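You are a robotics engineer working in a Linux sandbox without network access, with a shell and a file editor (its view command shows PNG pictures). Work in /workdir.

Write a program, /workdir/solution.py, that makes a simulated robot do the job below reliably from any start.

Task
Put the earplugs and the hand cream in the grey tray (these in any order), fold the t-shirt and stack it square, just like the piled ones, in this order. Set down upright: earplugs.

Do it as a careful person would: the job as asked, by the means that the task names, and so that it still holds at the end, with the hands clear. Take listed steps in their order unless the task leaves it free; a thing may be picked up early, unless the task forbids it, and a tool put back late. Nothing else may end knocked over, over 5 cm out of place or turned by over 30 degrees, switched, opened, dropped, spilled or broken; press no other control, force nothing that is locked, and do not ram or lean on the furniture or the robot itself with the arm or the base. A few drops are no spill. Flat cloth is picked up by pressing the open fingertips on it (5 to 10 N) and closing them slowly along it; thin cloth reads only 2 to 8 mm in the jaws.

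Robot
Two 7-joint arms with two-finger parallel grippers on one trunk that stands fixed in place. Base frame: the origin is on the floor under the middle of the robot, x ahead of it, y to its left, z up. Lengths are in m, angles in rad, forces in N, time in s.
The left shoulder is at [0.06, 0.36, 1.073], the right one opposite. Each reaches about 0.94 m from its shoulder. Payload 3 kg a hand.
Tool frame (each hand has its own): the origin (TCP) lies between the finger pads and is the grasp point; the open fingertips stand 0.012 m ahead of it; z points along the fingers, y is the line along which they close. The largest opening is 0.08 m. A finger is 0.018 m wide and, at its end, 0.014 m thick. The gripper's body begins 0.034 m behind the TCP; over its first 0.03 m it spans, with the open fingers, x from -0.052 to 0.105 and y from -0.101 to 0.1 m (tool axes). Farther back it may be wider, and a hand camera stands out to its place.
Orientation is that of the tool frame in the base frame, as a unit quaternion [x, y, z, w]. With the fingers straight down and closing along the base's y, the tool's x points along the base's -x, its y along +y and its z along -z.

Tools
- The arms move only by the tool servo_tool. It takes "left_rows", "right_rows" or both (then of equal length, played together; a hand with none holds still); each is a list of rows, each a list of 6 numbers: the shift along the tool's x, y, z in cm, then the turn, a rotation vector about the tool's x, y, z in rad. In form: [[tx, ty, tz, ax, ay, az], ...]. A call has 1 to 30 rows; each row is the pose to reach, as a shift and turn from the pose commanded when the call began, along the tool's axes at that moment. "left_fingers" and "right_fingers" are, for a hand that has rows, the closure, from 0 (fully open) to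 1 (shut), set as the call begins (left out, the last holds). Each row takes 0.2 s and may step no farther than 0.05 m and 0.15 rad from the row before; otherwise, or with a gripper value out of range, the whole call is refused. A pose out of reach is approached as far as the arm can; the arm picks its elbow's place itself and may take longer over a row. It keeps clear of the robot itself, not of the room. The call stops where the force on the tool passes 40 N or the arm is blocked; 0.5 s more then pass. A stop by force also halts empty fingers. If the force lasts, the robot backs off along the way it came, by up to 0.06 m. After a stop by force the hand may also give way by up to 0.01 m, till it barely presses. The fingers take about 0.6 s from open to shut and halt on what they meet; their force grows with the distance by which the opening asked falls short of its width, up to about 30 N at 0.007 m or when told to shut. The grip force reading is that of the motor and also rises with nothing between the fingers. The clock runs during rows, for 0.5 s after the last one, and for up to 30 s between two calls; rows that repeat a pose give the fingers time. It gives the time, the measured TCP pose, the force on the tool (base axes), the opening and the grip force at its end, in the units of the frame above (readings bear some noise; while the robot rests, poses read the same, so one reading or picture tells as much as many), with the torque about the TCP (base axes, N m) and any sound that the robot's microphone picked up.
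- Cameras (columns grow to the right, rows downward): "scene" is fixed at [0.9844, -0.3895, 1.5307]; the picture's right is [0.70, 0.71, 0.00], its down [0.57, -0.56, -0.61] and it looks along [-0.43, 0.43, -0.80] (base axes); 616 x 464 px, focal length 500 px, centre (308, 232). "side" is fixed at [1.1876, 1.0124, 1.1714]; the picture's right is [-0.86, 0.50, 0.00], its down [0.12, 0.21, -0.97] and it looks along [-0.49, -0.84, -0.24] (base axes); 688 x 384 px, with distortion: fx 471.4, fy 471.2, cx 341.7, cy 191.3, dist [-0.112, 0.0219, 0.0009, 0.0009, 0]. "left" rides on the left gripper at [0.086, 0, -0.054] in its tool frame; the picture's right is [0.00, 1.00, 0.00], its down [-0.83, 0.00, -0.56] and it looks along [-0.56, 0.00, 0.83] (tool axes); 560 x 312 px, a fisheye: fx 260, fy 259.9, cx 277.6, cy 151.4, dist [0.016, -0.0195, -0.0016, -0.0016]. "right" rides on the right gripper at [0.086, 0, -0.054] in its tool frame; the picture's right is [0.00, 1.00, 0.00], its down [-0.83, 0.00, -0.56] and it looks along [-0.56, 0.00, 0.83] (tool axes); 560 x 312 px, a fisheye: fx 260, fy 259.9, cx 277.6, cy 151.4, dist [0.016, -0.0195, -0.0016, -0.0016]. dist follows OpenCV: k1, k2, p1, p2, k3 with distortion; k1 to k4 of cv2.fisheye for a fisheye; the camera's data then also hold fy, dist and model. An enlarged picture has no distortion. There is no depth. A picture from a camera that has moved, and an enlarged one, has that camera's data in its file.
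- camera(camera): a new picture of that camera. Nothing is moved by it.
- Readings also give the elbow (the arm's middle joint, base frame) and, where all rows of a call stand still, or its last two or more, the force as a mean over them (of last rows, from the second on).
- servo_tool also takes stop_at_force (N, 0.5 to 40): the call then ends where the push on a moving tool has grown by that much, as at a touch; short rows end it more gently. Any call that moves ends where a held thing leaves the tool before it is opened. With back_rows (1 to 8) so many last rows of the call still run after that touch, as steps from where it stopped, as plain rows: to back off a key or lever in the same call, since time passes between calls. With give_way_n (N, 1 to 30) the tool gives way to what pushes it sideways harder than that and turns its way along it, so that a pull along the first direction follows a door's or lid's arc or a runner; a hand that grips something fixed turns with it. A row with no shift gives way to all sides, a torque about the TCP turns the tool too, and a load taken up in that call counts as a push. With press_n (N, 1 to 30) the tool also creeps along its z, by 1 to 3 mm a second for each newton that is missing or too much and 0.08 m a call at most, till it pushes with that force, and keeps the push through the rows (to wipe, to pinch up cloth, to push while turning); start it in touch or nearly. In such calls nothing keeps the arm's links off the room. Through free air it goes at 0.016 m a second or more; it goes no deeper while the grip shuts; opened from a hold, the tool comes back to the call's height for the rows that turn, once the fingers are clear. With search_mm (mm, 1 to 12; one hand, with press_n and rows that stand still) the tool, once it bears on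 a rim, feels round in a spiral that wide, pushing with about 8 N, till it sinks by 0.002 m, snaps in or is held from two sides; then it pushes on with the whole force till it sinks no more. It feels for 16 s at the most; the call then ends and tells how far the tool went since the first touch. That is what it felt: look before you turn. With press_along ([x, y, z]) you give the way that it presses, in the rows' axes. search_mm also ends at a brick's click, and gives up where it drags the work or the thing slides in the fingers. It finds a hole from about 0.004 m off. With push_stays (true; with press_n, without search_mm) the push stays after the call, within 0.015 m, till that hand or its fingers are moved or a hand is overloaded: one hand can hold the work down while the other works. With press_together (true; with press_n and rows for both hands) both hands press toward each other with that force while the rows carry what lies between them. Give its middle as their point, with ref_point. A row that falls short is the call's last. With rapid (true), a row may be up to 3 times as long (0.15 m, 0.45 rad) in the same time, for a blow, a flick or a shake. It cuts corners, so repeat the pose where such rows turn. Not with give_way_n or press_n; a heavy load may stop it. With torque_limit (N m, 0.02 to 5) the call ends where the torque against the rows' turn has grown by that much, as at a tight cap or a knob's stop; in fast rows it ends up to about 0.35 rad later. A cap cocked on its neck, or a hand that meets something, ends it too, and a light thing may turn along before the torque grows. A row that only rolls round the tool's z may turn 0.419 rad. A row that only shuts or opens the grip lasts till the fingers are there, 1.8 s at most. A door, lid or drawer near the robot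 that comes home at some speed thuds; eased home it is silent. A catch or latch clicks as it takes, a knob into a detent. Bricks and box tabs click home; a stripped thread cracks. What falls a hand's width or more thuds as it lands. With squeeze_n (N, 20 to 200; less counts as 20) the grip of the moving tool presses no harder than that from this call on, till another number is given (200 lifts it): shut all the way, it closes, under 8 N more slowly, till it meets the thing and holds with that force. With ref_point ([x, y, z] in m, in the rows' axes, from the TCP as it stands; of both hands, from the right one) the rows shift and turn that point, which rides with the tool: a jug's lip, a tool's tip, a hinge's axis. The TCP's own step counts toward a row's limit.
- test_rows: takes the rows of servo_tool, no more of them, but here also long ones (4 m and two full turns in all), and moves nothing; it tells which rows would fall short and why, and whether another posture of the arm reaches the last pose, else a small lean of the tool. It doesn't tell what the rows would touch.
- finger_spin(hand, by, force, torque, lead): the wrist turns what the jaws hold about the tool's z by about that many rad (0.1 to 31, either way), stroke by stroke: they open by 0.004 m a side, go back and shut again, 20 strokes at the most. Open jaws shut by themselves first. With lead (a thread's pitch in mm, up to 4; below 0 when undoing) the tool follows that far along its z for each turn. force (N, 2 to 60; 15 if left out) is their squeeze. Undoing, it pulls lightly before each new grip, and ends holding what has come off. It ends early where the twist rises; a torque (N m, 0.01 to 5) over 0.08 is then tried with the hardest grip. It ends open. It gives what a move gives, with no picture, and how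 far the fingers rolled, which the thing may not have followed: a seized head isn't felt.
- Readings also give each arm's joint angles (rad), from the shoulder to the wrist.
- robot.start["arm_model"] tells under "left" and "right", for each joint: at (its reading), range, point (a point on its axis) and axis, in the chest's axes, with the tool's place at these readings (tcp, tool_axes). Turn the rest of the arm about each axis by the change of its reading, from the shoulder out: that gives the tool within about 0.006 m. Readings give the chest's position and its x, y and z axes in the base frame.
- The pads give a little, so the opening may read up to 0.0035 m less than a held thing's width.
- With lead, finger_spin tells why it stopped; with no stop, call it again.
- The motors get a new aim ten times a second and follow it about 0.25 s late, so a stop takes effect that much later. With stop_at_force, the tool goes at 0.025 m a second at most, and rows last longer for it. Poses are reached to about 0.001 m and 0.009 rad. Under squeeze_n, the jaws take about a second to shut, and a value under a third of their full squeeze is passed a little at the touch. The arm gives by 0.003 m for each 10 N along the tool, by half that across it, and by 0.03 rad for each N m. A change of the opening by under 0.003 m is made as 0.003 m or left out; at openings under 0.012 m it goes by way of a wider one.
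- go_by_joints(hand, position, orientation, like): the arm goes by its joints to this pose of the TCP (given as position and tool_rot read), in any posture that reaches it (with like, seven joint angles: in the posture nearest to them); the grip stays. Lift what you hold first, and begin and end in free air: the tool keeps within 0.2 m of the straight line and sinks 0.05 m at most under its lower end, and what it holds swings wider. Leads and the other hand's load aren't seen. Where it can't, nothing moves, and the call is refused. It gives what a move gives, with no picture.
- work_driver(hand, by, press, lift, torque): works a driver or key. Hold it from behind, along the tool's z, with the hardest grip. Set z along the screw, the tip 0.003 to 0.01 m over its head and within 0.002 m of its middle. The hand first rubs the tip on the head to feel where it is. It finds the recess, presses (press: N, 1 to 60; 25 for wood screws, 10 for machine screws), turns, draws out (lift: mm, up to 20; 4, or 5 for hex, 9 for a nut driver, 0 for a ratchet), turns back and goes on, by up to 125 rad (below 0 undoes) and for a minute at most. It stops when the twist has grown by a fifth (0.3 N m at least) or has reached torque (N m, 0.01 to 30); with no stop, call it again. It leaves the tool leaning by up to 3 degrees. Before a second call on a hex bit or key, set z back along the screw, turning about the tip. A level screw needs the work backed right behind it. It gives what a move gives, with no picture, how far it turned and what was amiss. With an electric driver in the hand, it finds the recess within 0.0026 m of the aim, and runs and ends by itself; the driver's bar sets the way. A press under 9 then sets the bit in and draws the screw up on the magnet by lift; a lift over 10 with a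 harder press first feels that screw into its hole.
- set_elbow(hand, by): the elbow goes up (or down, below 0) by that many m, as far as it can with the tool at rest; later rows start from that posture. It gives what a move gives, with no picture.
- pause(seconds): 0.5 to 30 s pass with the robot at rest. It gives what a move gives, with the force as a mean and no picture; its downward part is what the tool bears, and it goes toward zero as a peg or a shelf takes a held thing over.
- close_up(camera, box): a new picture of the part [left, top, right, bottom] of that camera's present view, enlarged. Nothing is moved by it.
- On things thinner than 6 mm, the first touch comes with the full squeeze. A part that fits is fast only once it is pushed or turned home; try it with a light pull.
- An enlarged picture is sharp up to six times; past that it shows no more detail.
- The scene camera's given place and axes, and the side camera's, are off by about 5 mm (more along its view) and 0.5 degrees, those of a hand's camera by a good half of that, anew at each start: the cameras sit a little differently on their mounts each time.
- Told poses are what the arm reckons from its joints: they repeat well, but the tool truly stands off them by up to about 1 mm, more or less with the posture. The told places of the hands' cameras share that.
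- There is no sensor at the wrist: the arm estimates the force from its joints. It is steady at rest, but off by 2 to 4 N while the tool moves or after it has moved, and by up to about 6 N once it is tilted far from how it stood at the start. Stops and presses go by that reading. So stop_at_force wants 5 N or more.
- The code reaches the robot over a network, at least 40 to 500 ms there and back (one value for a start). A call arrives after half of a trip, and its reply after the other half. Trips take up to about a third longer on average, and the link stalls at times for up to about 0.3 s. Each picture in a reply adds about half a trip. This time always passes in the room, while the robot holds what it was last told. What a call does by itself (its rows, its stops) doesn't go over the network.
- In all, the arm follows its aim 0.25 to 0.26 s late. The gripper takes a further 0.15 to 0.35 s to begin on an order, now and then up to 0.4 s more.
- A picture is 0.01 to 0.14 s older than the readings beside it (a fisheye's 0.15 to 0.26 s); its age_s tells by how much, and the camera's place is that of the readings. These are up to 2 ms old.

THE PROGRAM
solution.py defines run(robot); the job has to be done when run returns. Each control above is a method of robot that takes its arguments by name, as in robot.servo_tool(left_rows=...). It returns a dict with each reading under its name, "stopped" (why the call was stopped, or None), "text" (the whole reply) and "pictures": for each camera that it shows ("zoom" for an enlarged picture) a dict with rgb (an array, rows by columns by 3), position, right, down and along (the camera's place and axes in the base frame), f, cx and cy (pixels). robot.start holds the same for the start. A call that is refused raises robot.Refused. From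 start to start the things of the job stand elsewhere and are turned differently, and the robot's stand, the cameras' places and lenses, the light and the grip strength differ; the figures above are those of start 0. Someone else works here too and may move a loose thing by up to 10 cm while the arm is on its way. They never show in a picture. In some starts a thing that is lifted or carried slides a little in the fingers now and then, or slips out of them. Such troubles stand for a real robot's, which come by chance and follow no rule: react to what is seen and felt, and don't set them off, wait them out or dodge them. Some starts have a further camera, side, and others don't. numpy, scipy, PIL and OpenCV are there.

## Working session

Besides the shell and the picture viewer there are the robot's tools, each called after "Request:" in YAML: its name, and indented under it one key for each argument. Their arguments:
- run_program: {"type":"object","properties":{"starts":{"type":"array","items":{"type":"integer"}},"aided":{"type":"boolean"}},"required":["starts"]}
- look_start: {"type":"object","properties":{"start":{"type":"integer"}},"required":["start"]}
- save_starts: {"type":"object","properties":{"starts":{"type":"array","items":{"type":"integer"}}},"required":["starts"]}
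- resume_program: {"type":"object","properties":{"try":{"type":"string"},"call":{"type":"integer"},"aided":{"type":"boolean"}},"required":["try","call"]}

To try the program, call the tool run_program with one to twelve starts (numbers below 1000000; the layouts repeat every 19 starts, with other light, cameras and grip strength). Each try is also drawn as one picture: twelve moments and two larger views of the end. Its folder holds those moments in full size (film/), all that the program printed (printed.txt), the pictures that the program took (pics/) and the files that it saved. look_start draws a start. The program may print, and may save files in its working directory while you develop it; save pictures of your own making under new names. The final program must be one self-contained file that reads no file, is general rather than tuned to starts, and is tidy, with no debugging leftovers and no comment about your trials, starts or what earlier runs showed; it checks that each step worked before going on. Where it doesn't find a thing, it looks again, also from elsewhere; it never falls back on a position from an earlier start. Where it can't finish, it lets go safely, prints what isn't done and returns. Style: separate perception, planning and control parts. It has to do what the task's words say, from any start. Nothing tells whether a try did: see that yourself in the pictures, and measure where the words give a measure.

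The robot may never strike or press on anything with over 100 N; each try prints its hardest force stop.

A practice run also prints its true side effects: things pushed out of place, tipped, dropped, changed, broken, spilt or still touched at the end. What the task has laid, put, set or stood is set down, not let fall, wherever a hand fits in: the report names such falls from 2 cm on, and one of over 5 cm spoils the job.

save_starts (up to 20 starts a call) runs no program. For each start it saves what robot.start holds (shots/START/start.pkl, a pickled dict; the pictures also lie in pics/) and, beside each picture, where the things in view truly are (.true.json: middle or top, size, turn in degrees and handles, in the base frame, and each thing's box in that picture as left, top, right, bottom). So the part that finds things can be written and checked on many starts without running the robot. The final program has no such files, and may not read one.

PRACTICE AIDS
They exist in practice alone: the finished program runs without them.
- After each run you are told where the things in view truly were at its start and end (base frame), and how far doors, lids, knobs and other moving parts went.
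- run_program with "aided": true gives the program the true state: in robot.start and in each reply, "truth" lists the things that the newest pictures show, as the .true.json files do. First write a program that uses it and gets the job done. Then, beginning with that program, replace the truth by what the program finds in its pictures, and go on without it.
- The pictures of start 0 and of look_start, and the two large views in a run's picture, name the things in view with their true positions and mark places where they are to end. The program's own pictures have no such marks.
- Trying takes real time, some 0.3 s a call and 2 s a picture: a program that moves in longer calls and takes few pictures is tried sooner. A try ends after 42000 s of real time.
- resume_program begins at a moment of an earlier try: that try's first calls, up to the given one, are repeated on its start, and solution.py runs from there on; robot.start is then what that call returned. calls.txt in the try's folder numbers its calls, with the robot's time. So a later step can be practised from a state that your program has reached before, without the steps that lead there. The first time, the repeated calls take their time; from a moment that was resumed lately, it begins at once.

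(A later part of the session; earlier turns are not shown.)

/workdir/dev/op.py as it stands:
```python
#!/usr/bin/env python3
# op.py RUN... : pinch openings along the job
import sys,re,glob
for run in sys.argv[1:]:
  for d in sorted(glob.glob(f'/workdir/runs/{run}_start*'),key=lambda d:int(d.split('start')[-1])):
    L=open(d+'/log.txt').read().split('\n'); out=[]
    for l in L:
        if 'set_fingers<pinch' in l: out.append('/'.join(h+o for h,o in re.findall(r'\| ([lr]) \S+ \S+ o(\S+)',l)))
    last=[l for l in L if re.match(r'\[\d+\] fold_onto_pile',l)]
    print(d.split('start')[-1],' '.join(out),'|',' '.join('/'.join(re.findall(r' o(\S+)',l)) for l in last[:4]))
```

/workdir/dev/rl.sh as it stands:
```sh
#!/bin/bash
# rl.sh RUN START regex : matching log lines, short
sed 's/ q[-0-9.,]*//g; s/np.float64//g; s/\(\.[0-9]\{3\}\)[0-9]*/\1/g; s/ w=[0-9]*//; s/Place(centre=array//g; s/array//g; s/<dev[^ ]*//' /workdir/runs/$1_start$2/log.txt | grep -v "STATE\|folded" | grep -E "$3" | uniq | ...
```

Request:
run_program:
  starts: [162,163,164,165,166,167,168,169]
  aided: true

```text
start 162: the program ran to its end; ended at 452 s after 193 calls; force stops 0; side effects: none; picture: runs/057_start162/film.png
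truly, at the start (base frame, m): earplugs middle [0.613, 0.059, 0.763], turned 1.0 degrees; grey tray top [0.754, 0.183, 0.744], turned -96.0 degrees; hand cream middle [0.765, 0.05, 0.755], turned 58.0 degrees; work t-shirt middle [0.79, -0.291, 0.757], its own corners (two of the hem, then the upper outer ends) [[0.758, -0.438, 0.742], [0.78, -0.432, 0.741], [0.596, -0.231, 0.741], [0.687, -0.324, 0.746]], the middle of its top edge [0.854, -0.038, 0.746], 32% lying open; grey tray middle [0.754, 0.183, 0.752], turned -96.0 degrees
truly, at the end (base frame, m): earplugs middle [0.793, 0.18, 0.767], turned -4.0 degrees; grey tray top [0.754, 0.183, 0.744], turned -95.0 degrees; hand cream middle [0.732, 0.186, 0.759], turned 53.0 degrees; work t-shirt middle [0.771, -0.718, 0.792], its own corners (two of the hem, then the upper outer ends) [[0.897, -0.735, 0.781], [0.91, -0.794, 0.781], [0.835, -0.675, 0.792], [0.796, -0.777, 0.78]], the middle of its top edge [0.949, -0.747, 0.781], 27% lying open; grey tray middle [0.754, 0.183, 0.752], turned -95.0 degrees; folded work t-shirt middle [0.795, -0.715, 0.769], turned -99.0 degrees; folded work t-shirt middle [0.799, -0.722, 0.749], turned -102.0 degrees

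start 163: the program ran to its end; ended at 386 s after 171 calls; force stops 0; side effects: none; picture: runs/057_start163/film.png
truly, at the start (base frame, m): earplugs middle [0.61, 0.093, 0.763], turned 175.0 degrees; grey tray top [0.767, 0.255, 0.744], turned -93.0 degrees; hand cream middle [0.782, 0.097, 0.755], turned -66.0 degrees; work t-shirt middle [0.79, -0.241, 0.757], its own corners (two of the hem, then the upper outer ends) [[0.758, -0.388, 0.742], [0.78, -0.382, 0.741], [0.596, -0.181, 0.741], [0.687, -0.274, 0.746]], the middle of its top edge [0.854, 0.012, 0.746], 32% lying open; grey tray middle [0.767, 0.255, 0.752], turned -93.0 degrees
truly, at the end (base frame, m): earplugs middle [0.807, 0.247, 0.767], turned 171.0 degrees; grey tray top [0.764, 0.251, 0.744], turned -93.0 degrees; hand cream middle [0.745, 0.249, 0.759], turned -69.0 degrees; work t-shirt middle [0.813, -0.653, 0.791], its own corners (two of the hem, then the upper outer ends) [[0.968, -0.648, 0.781], [0.955, -0.701, 0.781], [0.871, -0.605, 0.796], [0.86, -0.713, 0.78]], the middle of its top edge [0.99, -0.671, 0.781], 27% lying open; grey tray middle [0.764, 0.251, 0.752], turned -93.0 degrees; folded work t-shirt middle [0.827, -0.654, 0.769], turned -95.0 degrees; folded work t-shirt middle [0.832, -0.667, 0.749], turned -98.0 degrees

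start 164: the program ran to its end; ended at 425 s after 191 calls; force stops 0; side effects: none; picture: runs/057_start164/film.png
truly, at the start (base frame, m): earplugs middle [0.597, 0.07, 0.763], turned -34.0 degrees; grey tray top [0.658, 0.227, 0.744], turned -78.0 degrees; hand cream middle [0.678, 0.067, 0.755], turned 160.0 degrees; work t-shirt middle [0.79, -0.241, 0.757], its own corners (two of the hem, then the upper outer ends) [[0.758, -0.388, 0.742], [0.78, -0.382, 0.741], [0.596, -0.181, 0.741], [0.687, -0.274, 0.746]], the middle of its top edge [0.854, 0.012, 0.746], 32% lying open; grey tray middle [0.658, 0.227, 0.752], turned -78.0 degrees
truly, at the end (base frame, m): earplugs middle [0.696, 0.23, 0.767], turned -37.0 degrees; grey tray top [0.657, 0.222, 0.744], turned -78.0 degrees; hand cream middle [0.638, 0.218, 0.759], turned 126.0 degrees; work t-shirt middle [0.819, -0.66, 0.792], its own corners (two of the hem, then the upper outer ends) [[0.96, -0.647, 0.781], [0.973, -0.71, 0.78], [0.866, -0.616, 0.796], [0.852, -0.701, 0.785]], the middle of its top edge [0.99, -0.656, 0.781], 27% lying open; grey tray middle [0.657, 0.222, 0.752], turned -78.0 degrees; folded work t-shirt middle [0.845, -0.649, 0.769], turned -90.0 degrees

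start 165: the program ran to its end; ended at 233 s after 119 calls; force stops 0; side effects: none; picture: runs/057_start165/film.png
truly, at the start (base frame, m): earplugs middle [0.586, 0.101, 0.763], turned -82.0 degrees; grey tray top [0.814, 0.237, 0.744], turned -72.0 degrees; hand cream middle [0.797, 0.098, 0.755], turned 12.0 degrees; work t-shirt middle [0.79, -0.241, 0.757], its own corners (two of the hem, then the upper outer ends) [[0.758, -0.388, 0.742], [0.78, -0.382, 0.741], [0.596, -0.181, 0.741], [0.687, -0.274, 0.746]], the middle of its top edge [0.854, 0.012, 0.746], 32% lying open; grey tray middle [0.814, 0.237, 0.752], turned -72.0 degrees
truly, at the end (base frame, m): earplugs middle [0.804, 0.467, 0.767], turned -97.0 degrees; grey tray top [0.766, 0.466, 0.744], turned -90.0 degrees; hand cream middle [0.744, 0.466, 0.759], turned -3.0 degrees; work t-shirt middle [0.736, 0.055, 0.748], its own corners (two of the hem, then the upper outer ends) [[0.579, -0.169, 0.754], [0.573, 0.277, 0.742], [0.742, 0.324, 0.746], [0.744, -0.228, 0.746]], the middle of its top edge [0.577, 0.049, 0.747], 47% lying open
Stopped, since the shirt does not lie folded in half. Not done: fold the t-shirt and stack it; put the tray back; put the pile back.

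start 166: the program ran to its end; ended at 425 s after 179 calls; force stops 0; side effects: none; picture: runs/057_start166/film.png
truly, at the start (base frame, m): earplugs middle [0.6, 0.01, 0.763], turned 109.0 degrees; grey tray top [0.784, 0.215, 0.744], turned -112.0 degrees; hand cream middle [0.687, 0.074, 0.755], turned -47.0 degrees; work t-shirt middle [0.79, -0.291, 0.757], its own corners (two of the hem, then the upper outer ends) [[0.758, -0.438, 0.742], [0.78, -0.432, 0.741], [0.596, -0.231, 0.741], [0.687, -0.324, 0.746]], the middle of its top edge [0.854, -0.038, 0.746], 32% lying open; grey tray middle [0.784, 0.215, 0.752], turned -112.0 degrees
truly, at the end (base frame, m): earplugs middle [0.806, 0.197, 0.767], turned 103.0 degrees; grey tray top [0.769, 0.215, 0.744], turned -112.0 degrees; hand cream middle [0.748, 0.22, 0.759], turned -55.0 degrees; work t-shirt middle [0.791, -0.745, 0.791], its own corners (two of the hem, then the upper outer ends) [[0.931, -0.726, 0.781], [0.959, -0.79, 0.781], [0.835, -0.685, 0.789], [0.834, -0.798, 0.78]], the middle of its top edge [0.966, -0.743, 0.781], 27% lying open; grey tray middle [0.769, 0.215, 0.752], turned -112.0 degrees; folded work t-shirt middle [0.813, -0.738, 0.769], turned -88.0 degrees; folded work t-shirt middle [0.821, -0.743, 0.749], turned -91.0 degrees

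start 167: the program ran to its end; ended at 411 s after 198 calls; force stops 0; side effects: none; picture: runs/057_start167/film.png
truly, at the start (base frame, m): earplugs middle [0.6, 0.183, 0.763], turned -35.0 degrees; grey tray top [0.792, 0.315, 0.744], turned -79.0 degrees; hand cream middle [0.726, 0.167, 0.755], turned 162.0 degrees; work t-shirt middle [0.79, -0.191, 0.757], its own corners (two of the hem, then the upper outer ends) [[0.758, -0.338, 0.742], [0.78, -0.332, 0.741], [0.596, -0.131, 0.741], [0.687, -0.224, 0.746]], the middle of its top edge [0.854, 0.062, 0.746], 32% lying open; grey tray middle [0.792, 0.315, 0.752], turned -79.0 degrees
truly, at the end (base frame, m): earplugs middle [0.836, 0.319, 0.767], turned -39.0 degrees; grey tray top [0.794, 0.311, 0.744], turned -79.0 degrees; hand cream middle [0.773, 0.307, 0.759], turned 158.0 degrees; work t-shirt middle [0.762, -0.609, 0.792], its own corners (two of the hem, then the upper outer ends) [[0.91, -0.581, 0.781], [0.915, -0.64, 0.781], [0.801, -0.554, 0.796], [0.809, -0.651, 0.78]], the middle of its top edge [0.937, -0.597, 0.781], 28% lying open; grey tray middle [0.794, 0.311, 0.752], turned -79.0 degrees; folded work t-shirt middle [0.778, -0.602, 0.769], turned -84.0 degrees; folded work t-shirt middle [0.783, -0.604, 0.749], turned -87.0 degrees

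start 168: the program ran to its end; ended at 341 s after 168 calls; force stops 0; side effects: none; picture: runs/057_start168/film.png
truly, at the start (base frame, m): earplugs middle [0.603, 0.159, 0.763], turned -19.0 degrees; grey tray top [0.76, 0.27, 0.744], turned -86.0 degrees; hand cream middle [0.683, 0.085, 0.755], turned 10.0 degrees; work t-shirt middle [0.79, -0.241, 0.757], its own corners (two of the hem, then the upper outer ends) [[0.758, -0.388, 0.742], [0.78, -0.382, 0.741], [0.596, -0.181, 0.741], [0.687, -0.274, 0.746]], the middle of its top edge [0.854, 0.012, 0.746], 32% lying open; grey tray middle [0.76, 0.27, 0.752], turned -86.0 degrees
truly, at the end (base frame, m): earplugs middle [0.79, 0.269, 0.767], turned -15.0 degrees; grey tray top [0.756, 0.266, 0.744], turned -85.0 degrees; hand cream middle [0.736, 0.262, 0.759], turned 15.0 degrees; work t-shirt middle [0.796, -0.656, 0.792], its own corners (two of the hem, then the upper outer ends) [[0.918, -0.682, 0.781], [0.943, -0.699, 0.781], [0.85, -0.618, 0.788], [0.797, -0.712, 0.78]], the middle of its top edge [0.975, -0.661, 0.781], 26% lying open; grey tray middle [0.756, 0.266, 0.752], turned -85.0 degrees; folded work t-shirt middle [0.823, -0.654, 0.769], turned -94.0 degrees; folded work t-shirt middle [0.828, -0.669, 0.749], turned -97.0 degrees

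start 169: the program ran to its end; ended at 379 s after 181 calls; force stops 0; side effects: none; picture: runs/057_start169/film.png
truly, at the start (base frame, m): earplugs middle [0.635, 0.217, 0.763], turned -117.0 degrees; grey tray top [0.752, 0.375, 0.744], turned -68.0 degrees; hand cream middle [0.735, 0.216, 0.755], turned 11.0 degrees; work t-shirt middle [0.79, -0.141, 0.757], its own corners (two of the hem, then the upper outer ends) [[0.758, -0.288, 0.742], [0.78, -0.282, 0.741], [0.596, -0.081, 0.741], [0.687, -0.174, 0.746]], the middle of its top edge [0.854, 0.112, 0.746], 32% lying open; grey tray middle [0.752, 0.375, 0.752], turned -68.0 degrees
truly, at the end (base frame, m): earplugs middle [0.792, 0.388, 0.767], turned -111.0 degrees; grey tray top [0.752, 0.372, 0.744], turned -68.0 degrees; hand cream middle [0.733, 0.365, 0.759], turned 3.0 degrees; work t-shirt middle [0.774, -0.563, 0.791], its own corners (two of the hem, then the upper outer ends) [[0.918, -0.559, 0.781], [0.921, -0.603, 0.781], [0.824, -0.509, 0.789], [0.799, -0.622, 0.78]], the middle of its top edge [0.954, -0.574, 0.781], 27% lying open; grey tray middle [0.752, 0.372, 0.752], turned -68.0 degrees; folded work t-shirt middle [0.796, -0.561, 0.769], turned -96.0 degrees; folded work t-shirt middle [0.801, -0.574, 0.749], turned -98.0 degrees
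```

```bash
cd /workdir; S=162,163,164,165,166,167,168,169; python3 dev/cor.py 057; python3 dev/sz.py 057; python3 dev/op.py 057; dev/rl.sh 057 165 "# half|# hem|# collar"; python3 dev/pv.py 057 162,163,164,166,167,168,169 "lies_square,0.80" 0; cp v/o.png v/p.png;  X=0.48,0.96 Y=-0.28,0.36 R=0.0016 C=4 G=1.1 python3 dev/views.py 057 $S see_half
```

```text
162 LT  13.8, 13.2 RT  14.3,-14.3 LB -16.4, 11.2 RB -18.2,-13.2 neck 15.7,-0.8 h 5.2 | hem 0.606,0.595 w 46 p-n 19.2 | 
163 LT  16.0, 12.9 RT  14.1,-13.6 LB -17.1, 12.1 RB -18.2,-12.7 neck 16.4,-0.3 h 3.3 | hem 0.575 w 46 p-n 18.7 | 
164 LT  12.5, 13.9 RT  12.8,-15.3 LB -15.3, 12.1 RB -17.8,-14.1 neck 14.5,-0.7 h 4.6 | hem 0.5,0.579 w 49 p-n 19.0 | 
166 LT  13.7, 13.7 RT  13.9,-14.5 LB -15.6, 11.4 RB -17.9,-12.9 neck 15.3,-1.0 h 4.9 | hem 0.583 w 48 p-n 19.3 | 
167 LT  14.8, 13.2 RT  13.8,-15.4 LB -16.5, 11.1 RB -18.3,-13.0 neck 15.9,-1.2 h 4.0 | hem 0.604,0.592 w 46 p-n 18.2 | 
168 LT  13.8, 12.5 RT  14.5,-13.1 LB -16.6, 12.4 RB -18.0,-13.1 neck 15.2,+0.4 h 5.0 | hem 0.58 w 49 p-n 19.1 | 
169 LT  14.3, 13.5 RT  14.7,-14.0 LB -15.9, 12.1 RB -17.9,-13.6 neck 15.8,+0.4 h 4.5 | hem 0.594 w 45 p-n 19.3 | 
av LT  14.1, 13.3 RT  14.0,-14.3 LB -16.2, 11.8 RB -18.0,-13.2 neck 15.5,-0.5 h 4.5
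sd LT   1.0,  0.4 RT   0.6,  0.8 LB   0.6,  0.5 RB   0.2,  0.4 neck  0.6,+0.6 h 0.6
162 half: print-tips 20.7 20.9 fold-print 15.7 15.7 tipx 52.1 | final top 17.1 bottom -17.3 -17.8 LEN 34.9  left 13.4 right -15.1 WID 28.5
163 half: print-tips 20.2 20.6 fold-print 15.8 15.2 tipx 53.0 | final top 17.4 bottom -17.6 -17.8 LEN 35.2  left 13.4 right -15.1 WID 28.5
164 half: print-tips 20.6 20.8 fold-print 15.2 15.2 tipx 53.3 | final top 16.1 bottom -17.1 -18.3 LEN 34.3  left 13.2 right -15.6 WID 28.8
166 half: print-tips 21.3 21.1 fold-print 14.9 15.1 tipx 53.1 | final top 17.1 bottom -16.9 -17.5 LEN 34.6  left 13.3 right -15.3 WID 28.6
167 half: print-tips 20.2 19.6 fold-print 16.2 16.0 tipx 52.3 | final top 16.5 bottom -18.4 -18.4 LEN 34.9  left 13.1 right -15.4 WID 28.5
168 half: print-tips 21.1 20.7 fold-print 14.9 15.5 tipx 53.0 | final top 16.4 bottom -17.4 -18.4 LEN 34.8  left 14.0 right -15.3 WID 29.4
169 half: print-tips 21.2 21.0 fold-print 15.2 16.0 tipx 52.1 | final top 17.2 bottom -17.1 -18.1 LEN 35.4  left 14.0 right -15.0 WID 29.0
av half: print-tips 20.8 20.7 fold-print 15.4 15.5 tipx 52.7 | final top 16.8 bottom -17.4 -18.1 LEN 34.9  left 13.5 right -15.3 WID 28.7
sd half: print-tips 0.4 0.4 fold-print 0.5 0.4 tipx 0.5 | final top 0.5 bottom 0.5 0.3 LEN 0.3  left 0.3 right 0.2 WID 0.3
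162 r3.8 l3.8 l3.2/r3.8 l3.8/r3.2 r3.8 l6.1 r6.1 | 4.5/4.5 4.2/4.5 4.2/4.5 4.2/4.5
163 r4.3 l4.1 l4.1/r3.8 l4.6/r4.1 l8.4 r8.1 | 6.4/7.0 3.8/6.7 3.8/6.7 4.1/6.7
164 r3.8 l3.5 l3.8/r3.8 l4.3/r4.6 l6.7 r6.2 | 5.1/5.1 5.1/5.1 5.1/5.1 5.1/4.9
165 r3.5 l3.5 l3.3/r4.2 l4.8/r3.3 | 
166 r3.8 l2.5 l3.2/r4.1 l4.1/r4.1 l7.4 r6.5 | 6.5/6.3 5.9/6.1 5.9/6.1 5.0/6.1
167 r4.0 l3.7 l4.7/r3.7 l4.0/r2.8 r3.1 r4.7 l3.7 r4.7 r6.8 | 3.4/6.8 3.4/6.8 3.4/6.5 3.4/6.5
168 r4.0 l3.4 l3.4/r4.0 l4.0/r4.3 l7.1 r7.4 | 6.2/6.2 5.0/6.2 5.0/6.2 5.0/5.0
169 r4.3 l3.9 l3.9/r4.3 l3.5/r3.5 l6.6 r7.8 | 5.5/7.0 5.1/7.0 5.1/7.0 5.1/6.6
   # hem edge ([ 0.659, -0.071]), angle=(6.343)) 0.457
   # collar ([ 0.61 , -0.006]), angle=(3.575))
   # hem 0.5 None inset 0.082 height 0.397
   # hem 0.551 ([0.551, 0.045]), angle=(-0.458)) inset 0.082 height 0.405
   # half ([0.563, 0.203]), angle=(-9.310)) ([0.737, 0.038]), angle=0.0) -43.448 [((-0.232), (0.084)), ((-0.123), (0.219))]
```

View /workdir/v/p.png

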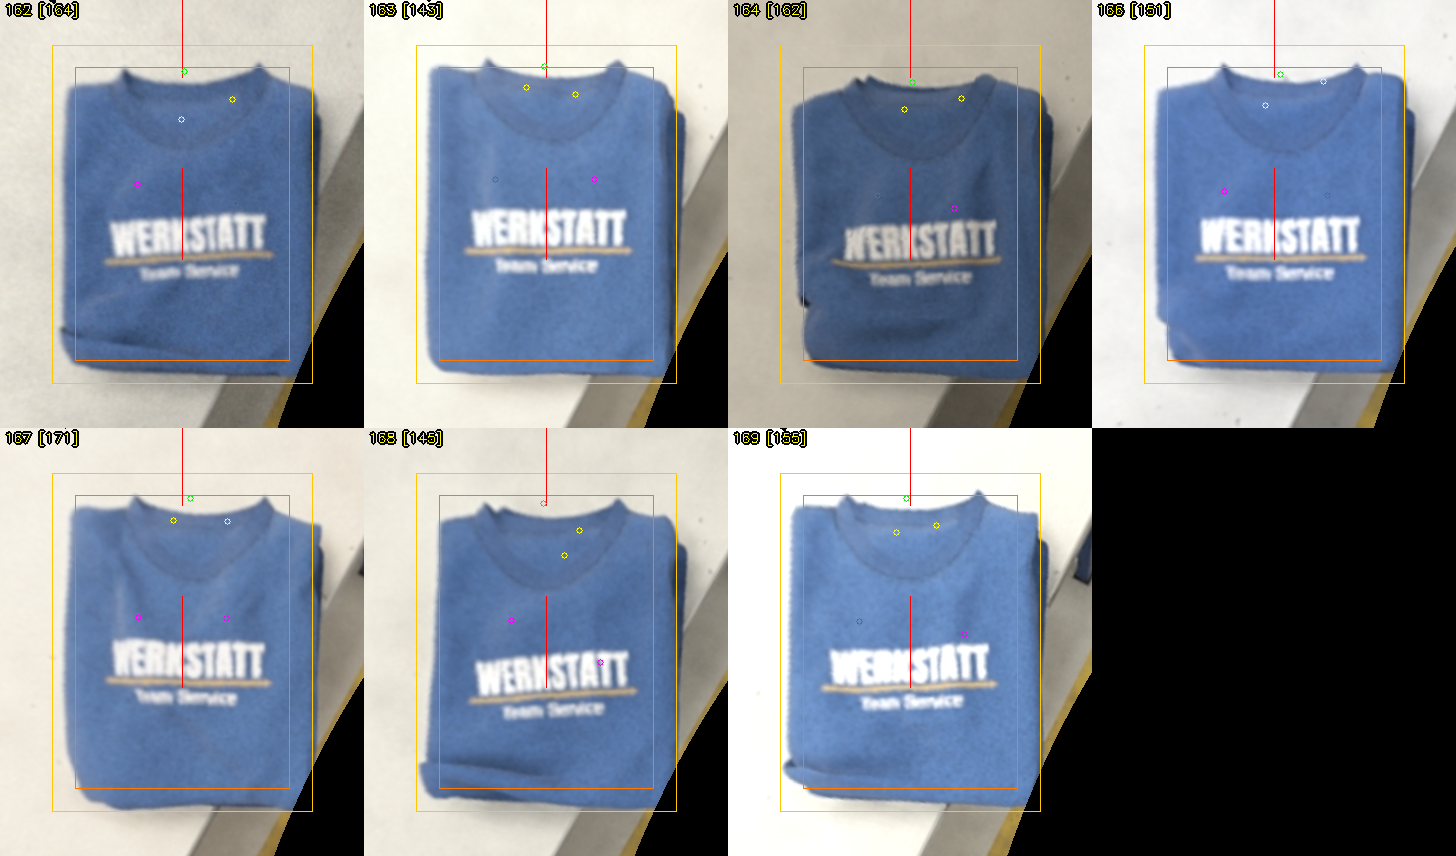

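View /workdir/v/o.png

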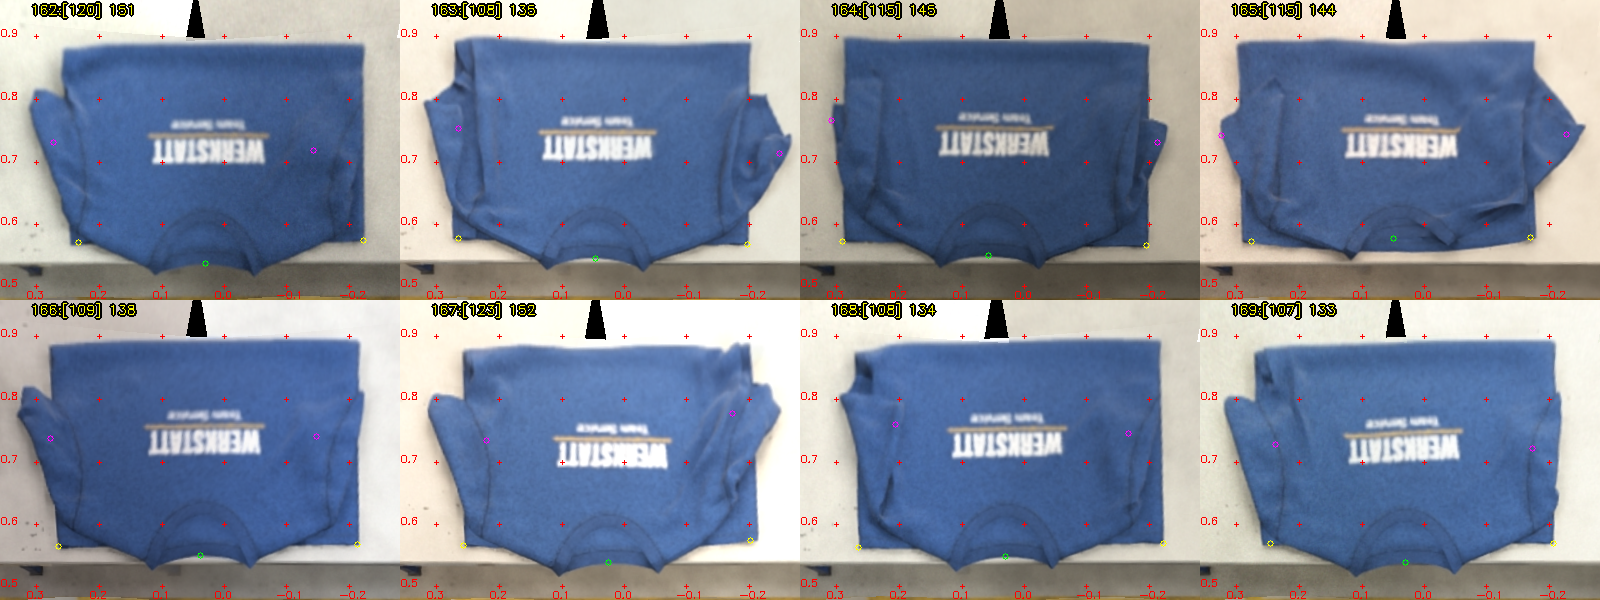

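```bash
cd /workdir && cat dev/fin.py | head -20; python3 dev/fin.py 057 162,163,164,166,167,168,169; ls v/*.png -t | head -2; dev/rl.sh 057 165 "." | tail -22 | WW=150 cut -c1-170 | grep -E "T hem|hang_out|lay_sh"
```

```text
#!/usr/bin/env python3
# fin.py RUN starts : the shirt's true rectangle in the pile's frame at each picture after laying
import sys,re,numpy as np
for rs in sys.argv[2].split(','):
    run,s=rs.split(':') if ':' in rs else (sys.argv[1],rs)
    L=open(f'/workdir/runs/{run}_start{s}/log.txt').read().split('\n'); last=None; call=''; seen=None
    for i,l in enumerate(L):
        if l.startswith('['): call=l.split(' t=')[0]
        m=re.match(r'      T hem (\S+) (\S+) cuff (\S+) (\S+) neck (\S+) top (\S+) C (.*)',l)
        if m and eval(m[5])[1]<-0.3 and float(m[6])>0.79:
            for k in L[max(0,i-4):i+5]:
                p=re.match(r'      T folded work t-shirt (\S+) (\S+)',k)
                if p and eval(p[1])[2]>0.76: seen=(np.array(eval(p[1]))[:2],np.radians(float(p[2])+90))
            if not seen: continue
            c,a=seen; R=np.array([[np.cos(a),np.sin(a)],[-np.sin(a),np.cos(a)]]); f=lambda t:R@(np.array(eval(t))[:2]-c)*100
            C=np.array([f(t) for t in m[7].split()]); al=np.sort(C[:,0]); ac=np.sort(C[:,1])
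            e=C[1]-C[0]; ang=(np.degrees(np.arctan2(e[1],e[0]))+45)%90-45
            o=f"len {al[2:].mean()-al[:2].mean():.1f} wid {ac[2:].mean()-ac[:2].mean():.1f} ang {ang:+.0f} | end {al[:2].mean()+18.6:+.1f} collar {al[2:].mean()-18.6:+.1f} right {ac[:2].mean()+14.3:+.1f} left {ac[2:].mean()-14.3:+.1f} | neck {f(m[5])[0]:.1f},{f(m[5])[1]:+.1f} hem {f(m[1])[0]:.0f},{f(m[1])[1]:+.0f} {f(m[2])[0]:.0f},{f(m[2])[1]:+.0f} top {float(m[6]):.3f}"
            if o!=last: print(s,call[:22].ljust(22),o)
            last=o
162 [164] search<lies_squa len 31.2 wid 25.9 ang +5 | end +1.5 collar -4.6 right +0.8 left -1.8 | neck 15.7,-0.3 hem 10,+0 13,-6 top 0.831
162 [188] search<see_pile< len 31.3 wid 26.0 ang +5 | end +1.4 collar -4.5 right +0.8 left -1.8 | neck 15.8,-0.4 hem 10,+0 13,-6 top 0.831
162 [193] search<see_pile< len 31.3 wid 26.0 ang +4 | end +1.3 collar -4.5 right +0.5 left -2.1 | neck 15.7,-0.8 hem 10,-0 13,-6 top 0.831
163 [143] search<lies_squa len 32.7 wid 25.6 ang +2 | end +1.0 collar -3.5 right +1.4 left -1.6 | neck 16.3,+0.2 hem 14,+2 13,-3 top 0.813
163 [166] search<see_pile< len 32.7 wid 25.7 ang +1 | end +1.0 collar -3.4 right +1.3 left -1.6 | neck 16.4,-0.1 hem 14,+2 13,-3 top 0.812
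163 [171] search<see_pile< len 32.7 wid 25.7 ang +2 | end +1.0 collar -3.5 right +1.1 left -1.8 | neck 16.4,-0.3 hem 14,+2 13,-4 top 0.812
164 [162] search<lies_squa len 29.2 wid 27.5 ang +4 | end +2.0 collar -6.0 right +0.2 left -1.0 | neck 14.5,-0.2 hem 12,+1 13,-6 top 0.825
164 [186] search<see_pile< len 29.1 wid 27.7 ang +1 | end +2.2 collar -5.9 right -0.2 left -1.1 | neck 14.6,-0.4 hem 12,+0 13,-6 top 0.825
164 [191] search<see_pile< len 29.2 wid 27.7 ang +1 | end +2.1 collar -6.0 right -0.4 left -1.3 | neck 14.5,-0.7 hem 12,+0 13,-6 top 0.825
166 [151] search<lies_squa len 30.4 wid 26.3 ang +5 | end +2.1 collar -4.7 right +0.8 left -1.5 | neck 15.4,-0.7 hem 12,+1 15,-5 top 0.828
166 [174] search<see_pile< len 30.6 wid 26.2 ang -0 | end +1.9 collar -4.7 right +0.8 left -1.7 | neck 15.3,-0.9 hem 12,+1 14,-6 top 0.828
166 [179] search<see_pile< len 30.5 wid 26.2 ang +0 | end +1.9 collar -4.8 right +0.6 left -1.8 | neck 15.3,-1.0 hem 12,+1 14,-6 top 0.828
167 [171] search<lies_squa len 31.7 wid 26.3 ang +4 | end +1.1 collar -4.4 right +0.5 left -1.9 | neck 15.9,-0.9 hem 13,+1 13,-5 top 0.819
167 [193] search<see_pile< len 31.7 wid 26.4 ang -1 | end +1.3 collar -4.2 right +0.2 left -2.0 | neck 16.0,-0.8 hem 13,+1 13,-5 top 0.819
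167 [198] search<see_pile< len 31.7 wid 26.4 ang -2 | end +1.2 collar -4.3 right +0.1 left -2.1 | neck 15.9,-1.2 hem 13,+1 13,-5 top 0.819
168 [145] search<lies_squa len 31.5 wid 25.5 ang +0 | end +1.2 collar -4.5 right +1.2 left -1.9 | neck 15.2,+0.3 hem 10,-2 12,-4 top 0.829
168 [168] search<see_pile< len 31.4 wid 25.5 ang +0 | end +1.3 collar -4.5 right +1.2 left -1.9 | neck 15.2,+0.4 hem 10,-2 12,-4 top 0.829
169 [155] search<lies_squa len 31.3 wid 26.6 ang +2 | end +1.8 collar -4.1 right +0.7 left -1.3 | neck 15.8,+0.4 hem 12,+1 13,-3 top 0.824
169 [176] search<see_pile< len 31.3 wid 26.7 ang +2 | end +1.7 collar -4.1 right +0.6 left -1.4 | neck 15.8,+0.3 hem 12,+1 13,-3 top 0.824
169 [181] search<see_pile< len 31.4 wid 26.6 ang +3 | end +1.7 collar -4.1 right +0.5 left -1.5 | neck 15.8,+0.4 hem 12,+1 13,-3 top 0.824
v/o.png
v/p.png
      T hem 0.558,-0.166,0.755 0.559,0.275,0.742 cuff 0.801,0.298,0.762 0.796,-0.218,0.755 neck 0.730,0.054,0.836 top 0.912 C 0.914,-0.170 0.908,0.297 0.559,0.288 0.558,-
      T hem 0.558,-0.166,0.755 0.559,0.275,0.742 cuff 0.801,0.298,0.762 0.795,-0.218,0.755 neck 0.729,0.053,0.836 top 0.911 C 0.914,-0.170 0.908,0.297 0.559,0.288 0.558,-
[105] swing<lay_shoulders<fold_in_half 2 t=209.2 | l 0.709,0.229,0.900 F2,2,2 o3.7 g26 | r 0.704,-0.135,0.900 F2,-1,1 o2.6 g3
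[106] swing<lay_shoulders<fold_in_half 5 t=211.5 | l 0.623,0.228,0.764 F1,4,4 o3.7 g26 | r 0.618,-0.134,0.765 F-1,-0,2 o2.6 g3
[107] set_fingers<release<lay_shoulders 1 t=212.8 | l 0.623,0.229,0.764 F1,4,3 o39.6 g0 | r 0.618,-0.134,0.764 F-0,-0,-2 o39.6 g0
[108] release<lay_shoulders<fold_in_half 2 t=213.9 | l 0.623,0.228,0.844 F0,2,1 o39.6 g0 | r 0.618,-0.134,0.845 F0,-0,-1 o39.6 g0
[109] drag<hang_out<fold_in_half 14 t=217.3 | l 0.790,0.196,0.765 F-0,1,1 o39.6 g0 | r 0.788,-0.125,0.765 F-2,-0,1 o39.6 g0
[110] touch_down<drag<hang_out 3 t=218.5 | l 0.790,0.195,0.761 F-0,2,2 o39.6 g0 | r 0.789,-0.124,0.761 F-1,-1,3 o39.6 g0
[111] touch_down<drag<hang_out 3 t=219.8 | l 0.791,0.195,0.759 F-1,2,4 o39.6 g0 | r 0.789,-0.124,0.760 F-1,-1,5 o39.6 g0
[112] drag<hang_out<fold_in_half 23 t=225.1 | l 0.810,0.195,0.759 F-1,2,4 o39.6 g0 | r 0.810,-0.126,0.760 F-3,-1,4 o39.6 g0
[113] rise<drag<hang_out 2 t=226.2 | l 0.810,0.196,0.839 F-1,2,-1 o39.6 g0 | r 0.810,-0.126,0.838 F0,-1,-1 o39.6 g0
      T hem 0.579,-0.169,0.754 0.573,0.277,0.742 cuff 0.742,0.324,0.746 0.744,-0.228,0.746 neck 0.577,0.049,0.747 top 0.773 C 0.884,-0.171 0.883,0.296 0.573,0.290 0.580,-
      T hem 0.579,-0.169,0.754 0.573,0.277,0.742 cuff 0.742,0.324,0.746 0.744,-0.228,0.746 neck 0.577,0.049,0.747 top 0.773 C 0.884,-0.171 0.883,0.296 0.573,0.290 0.580,-
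```

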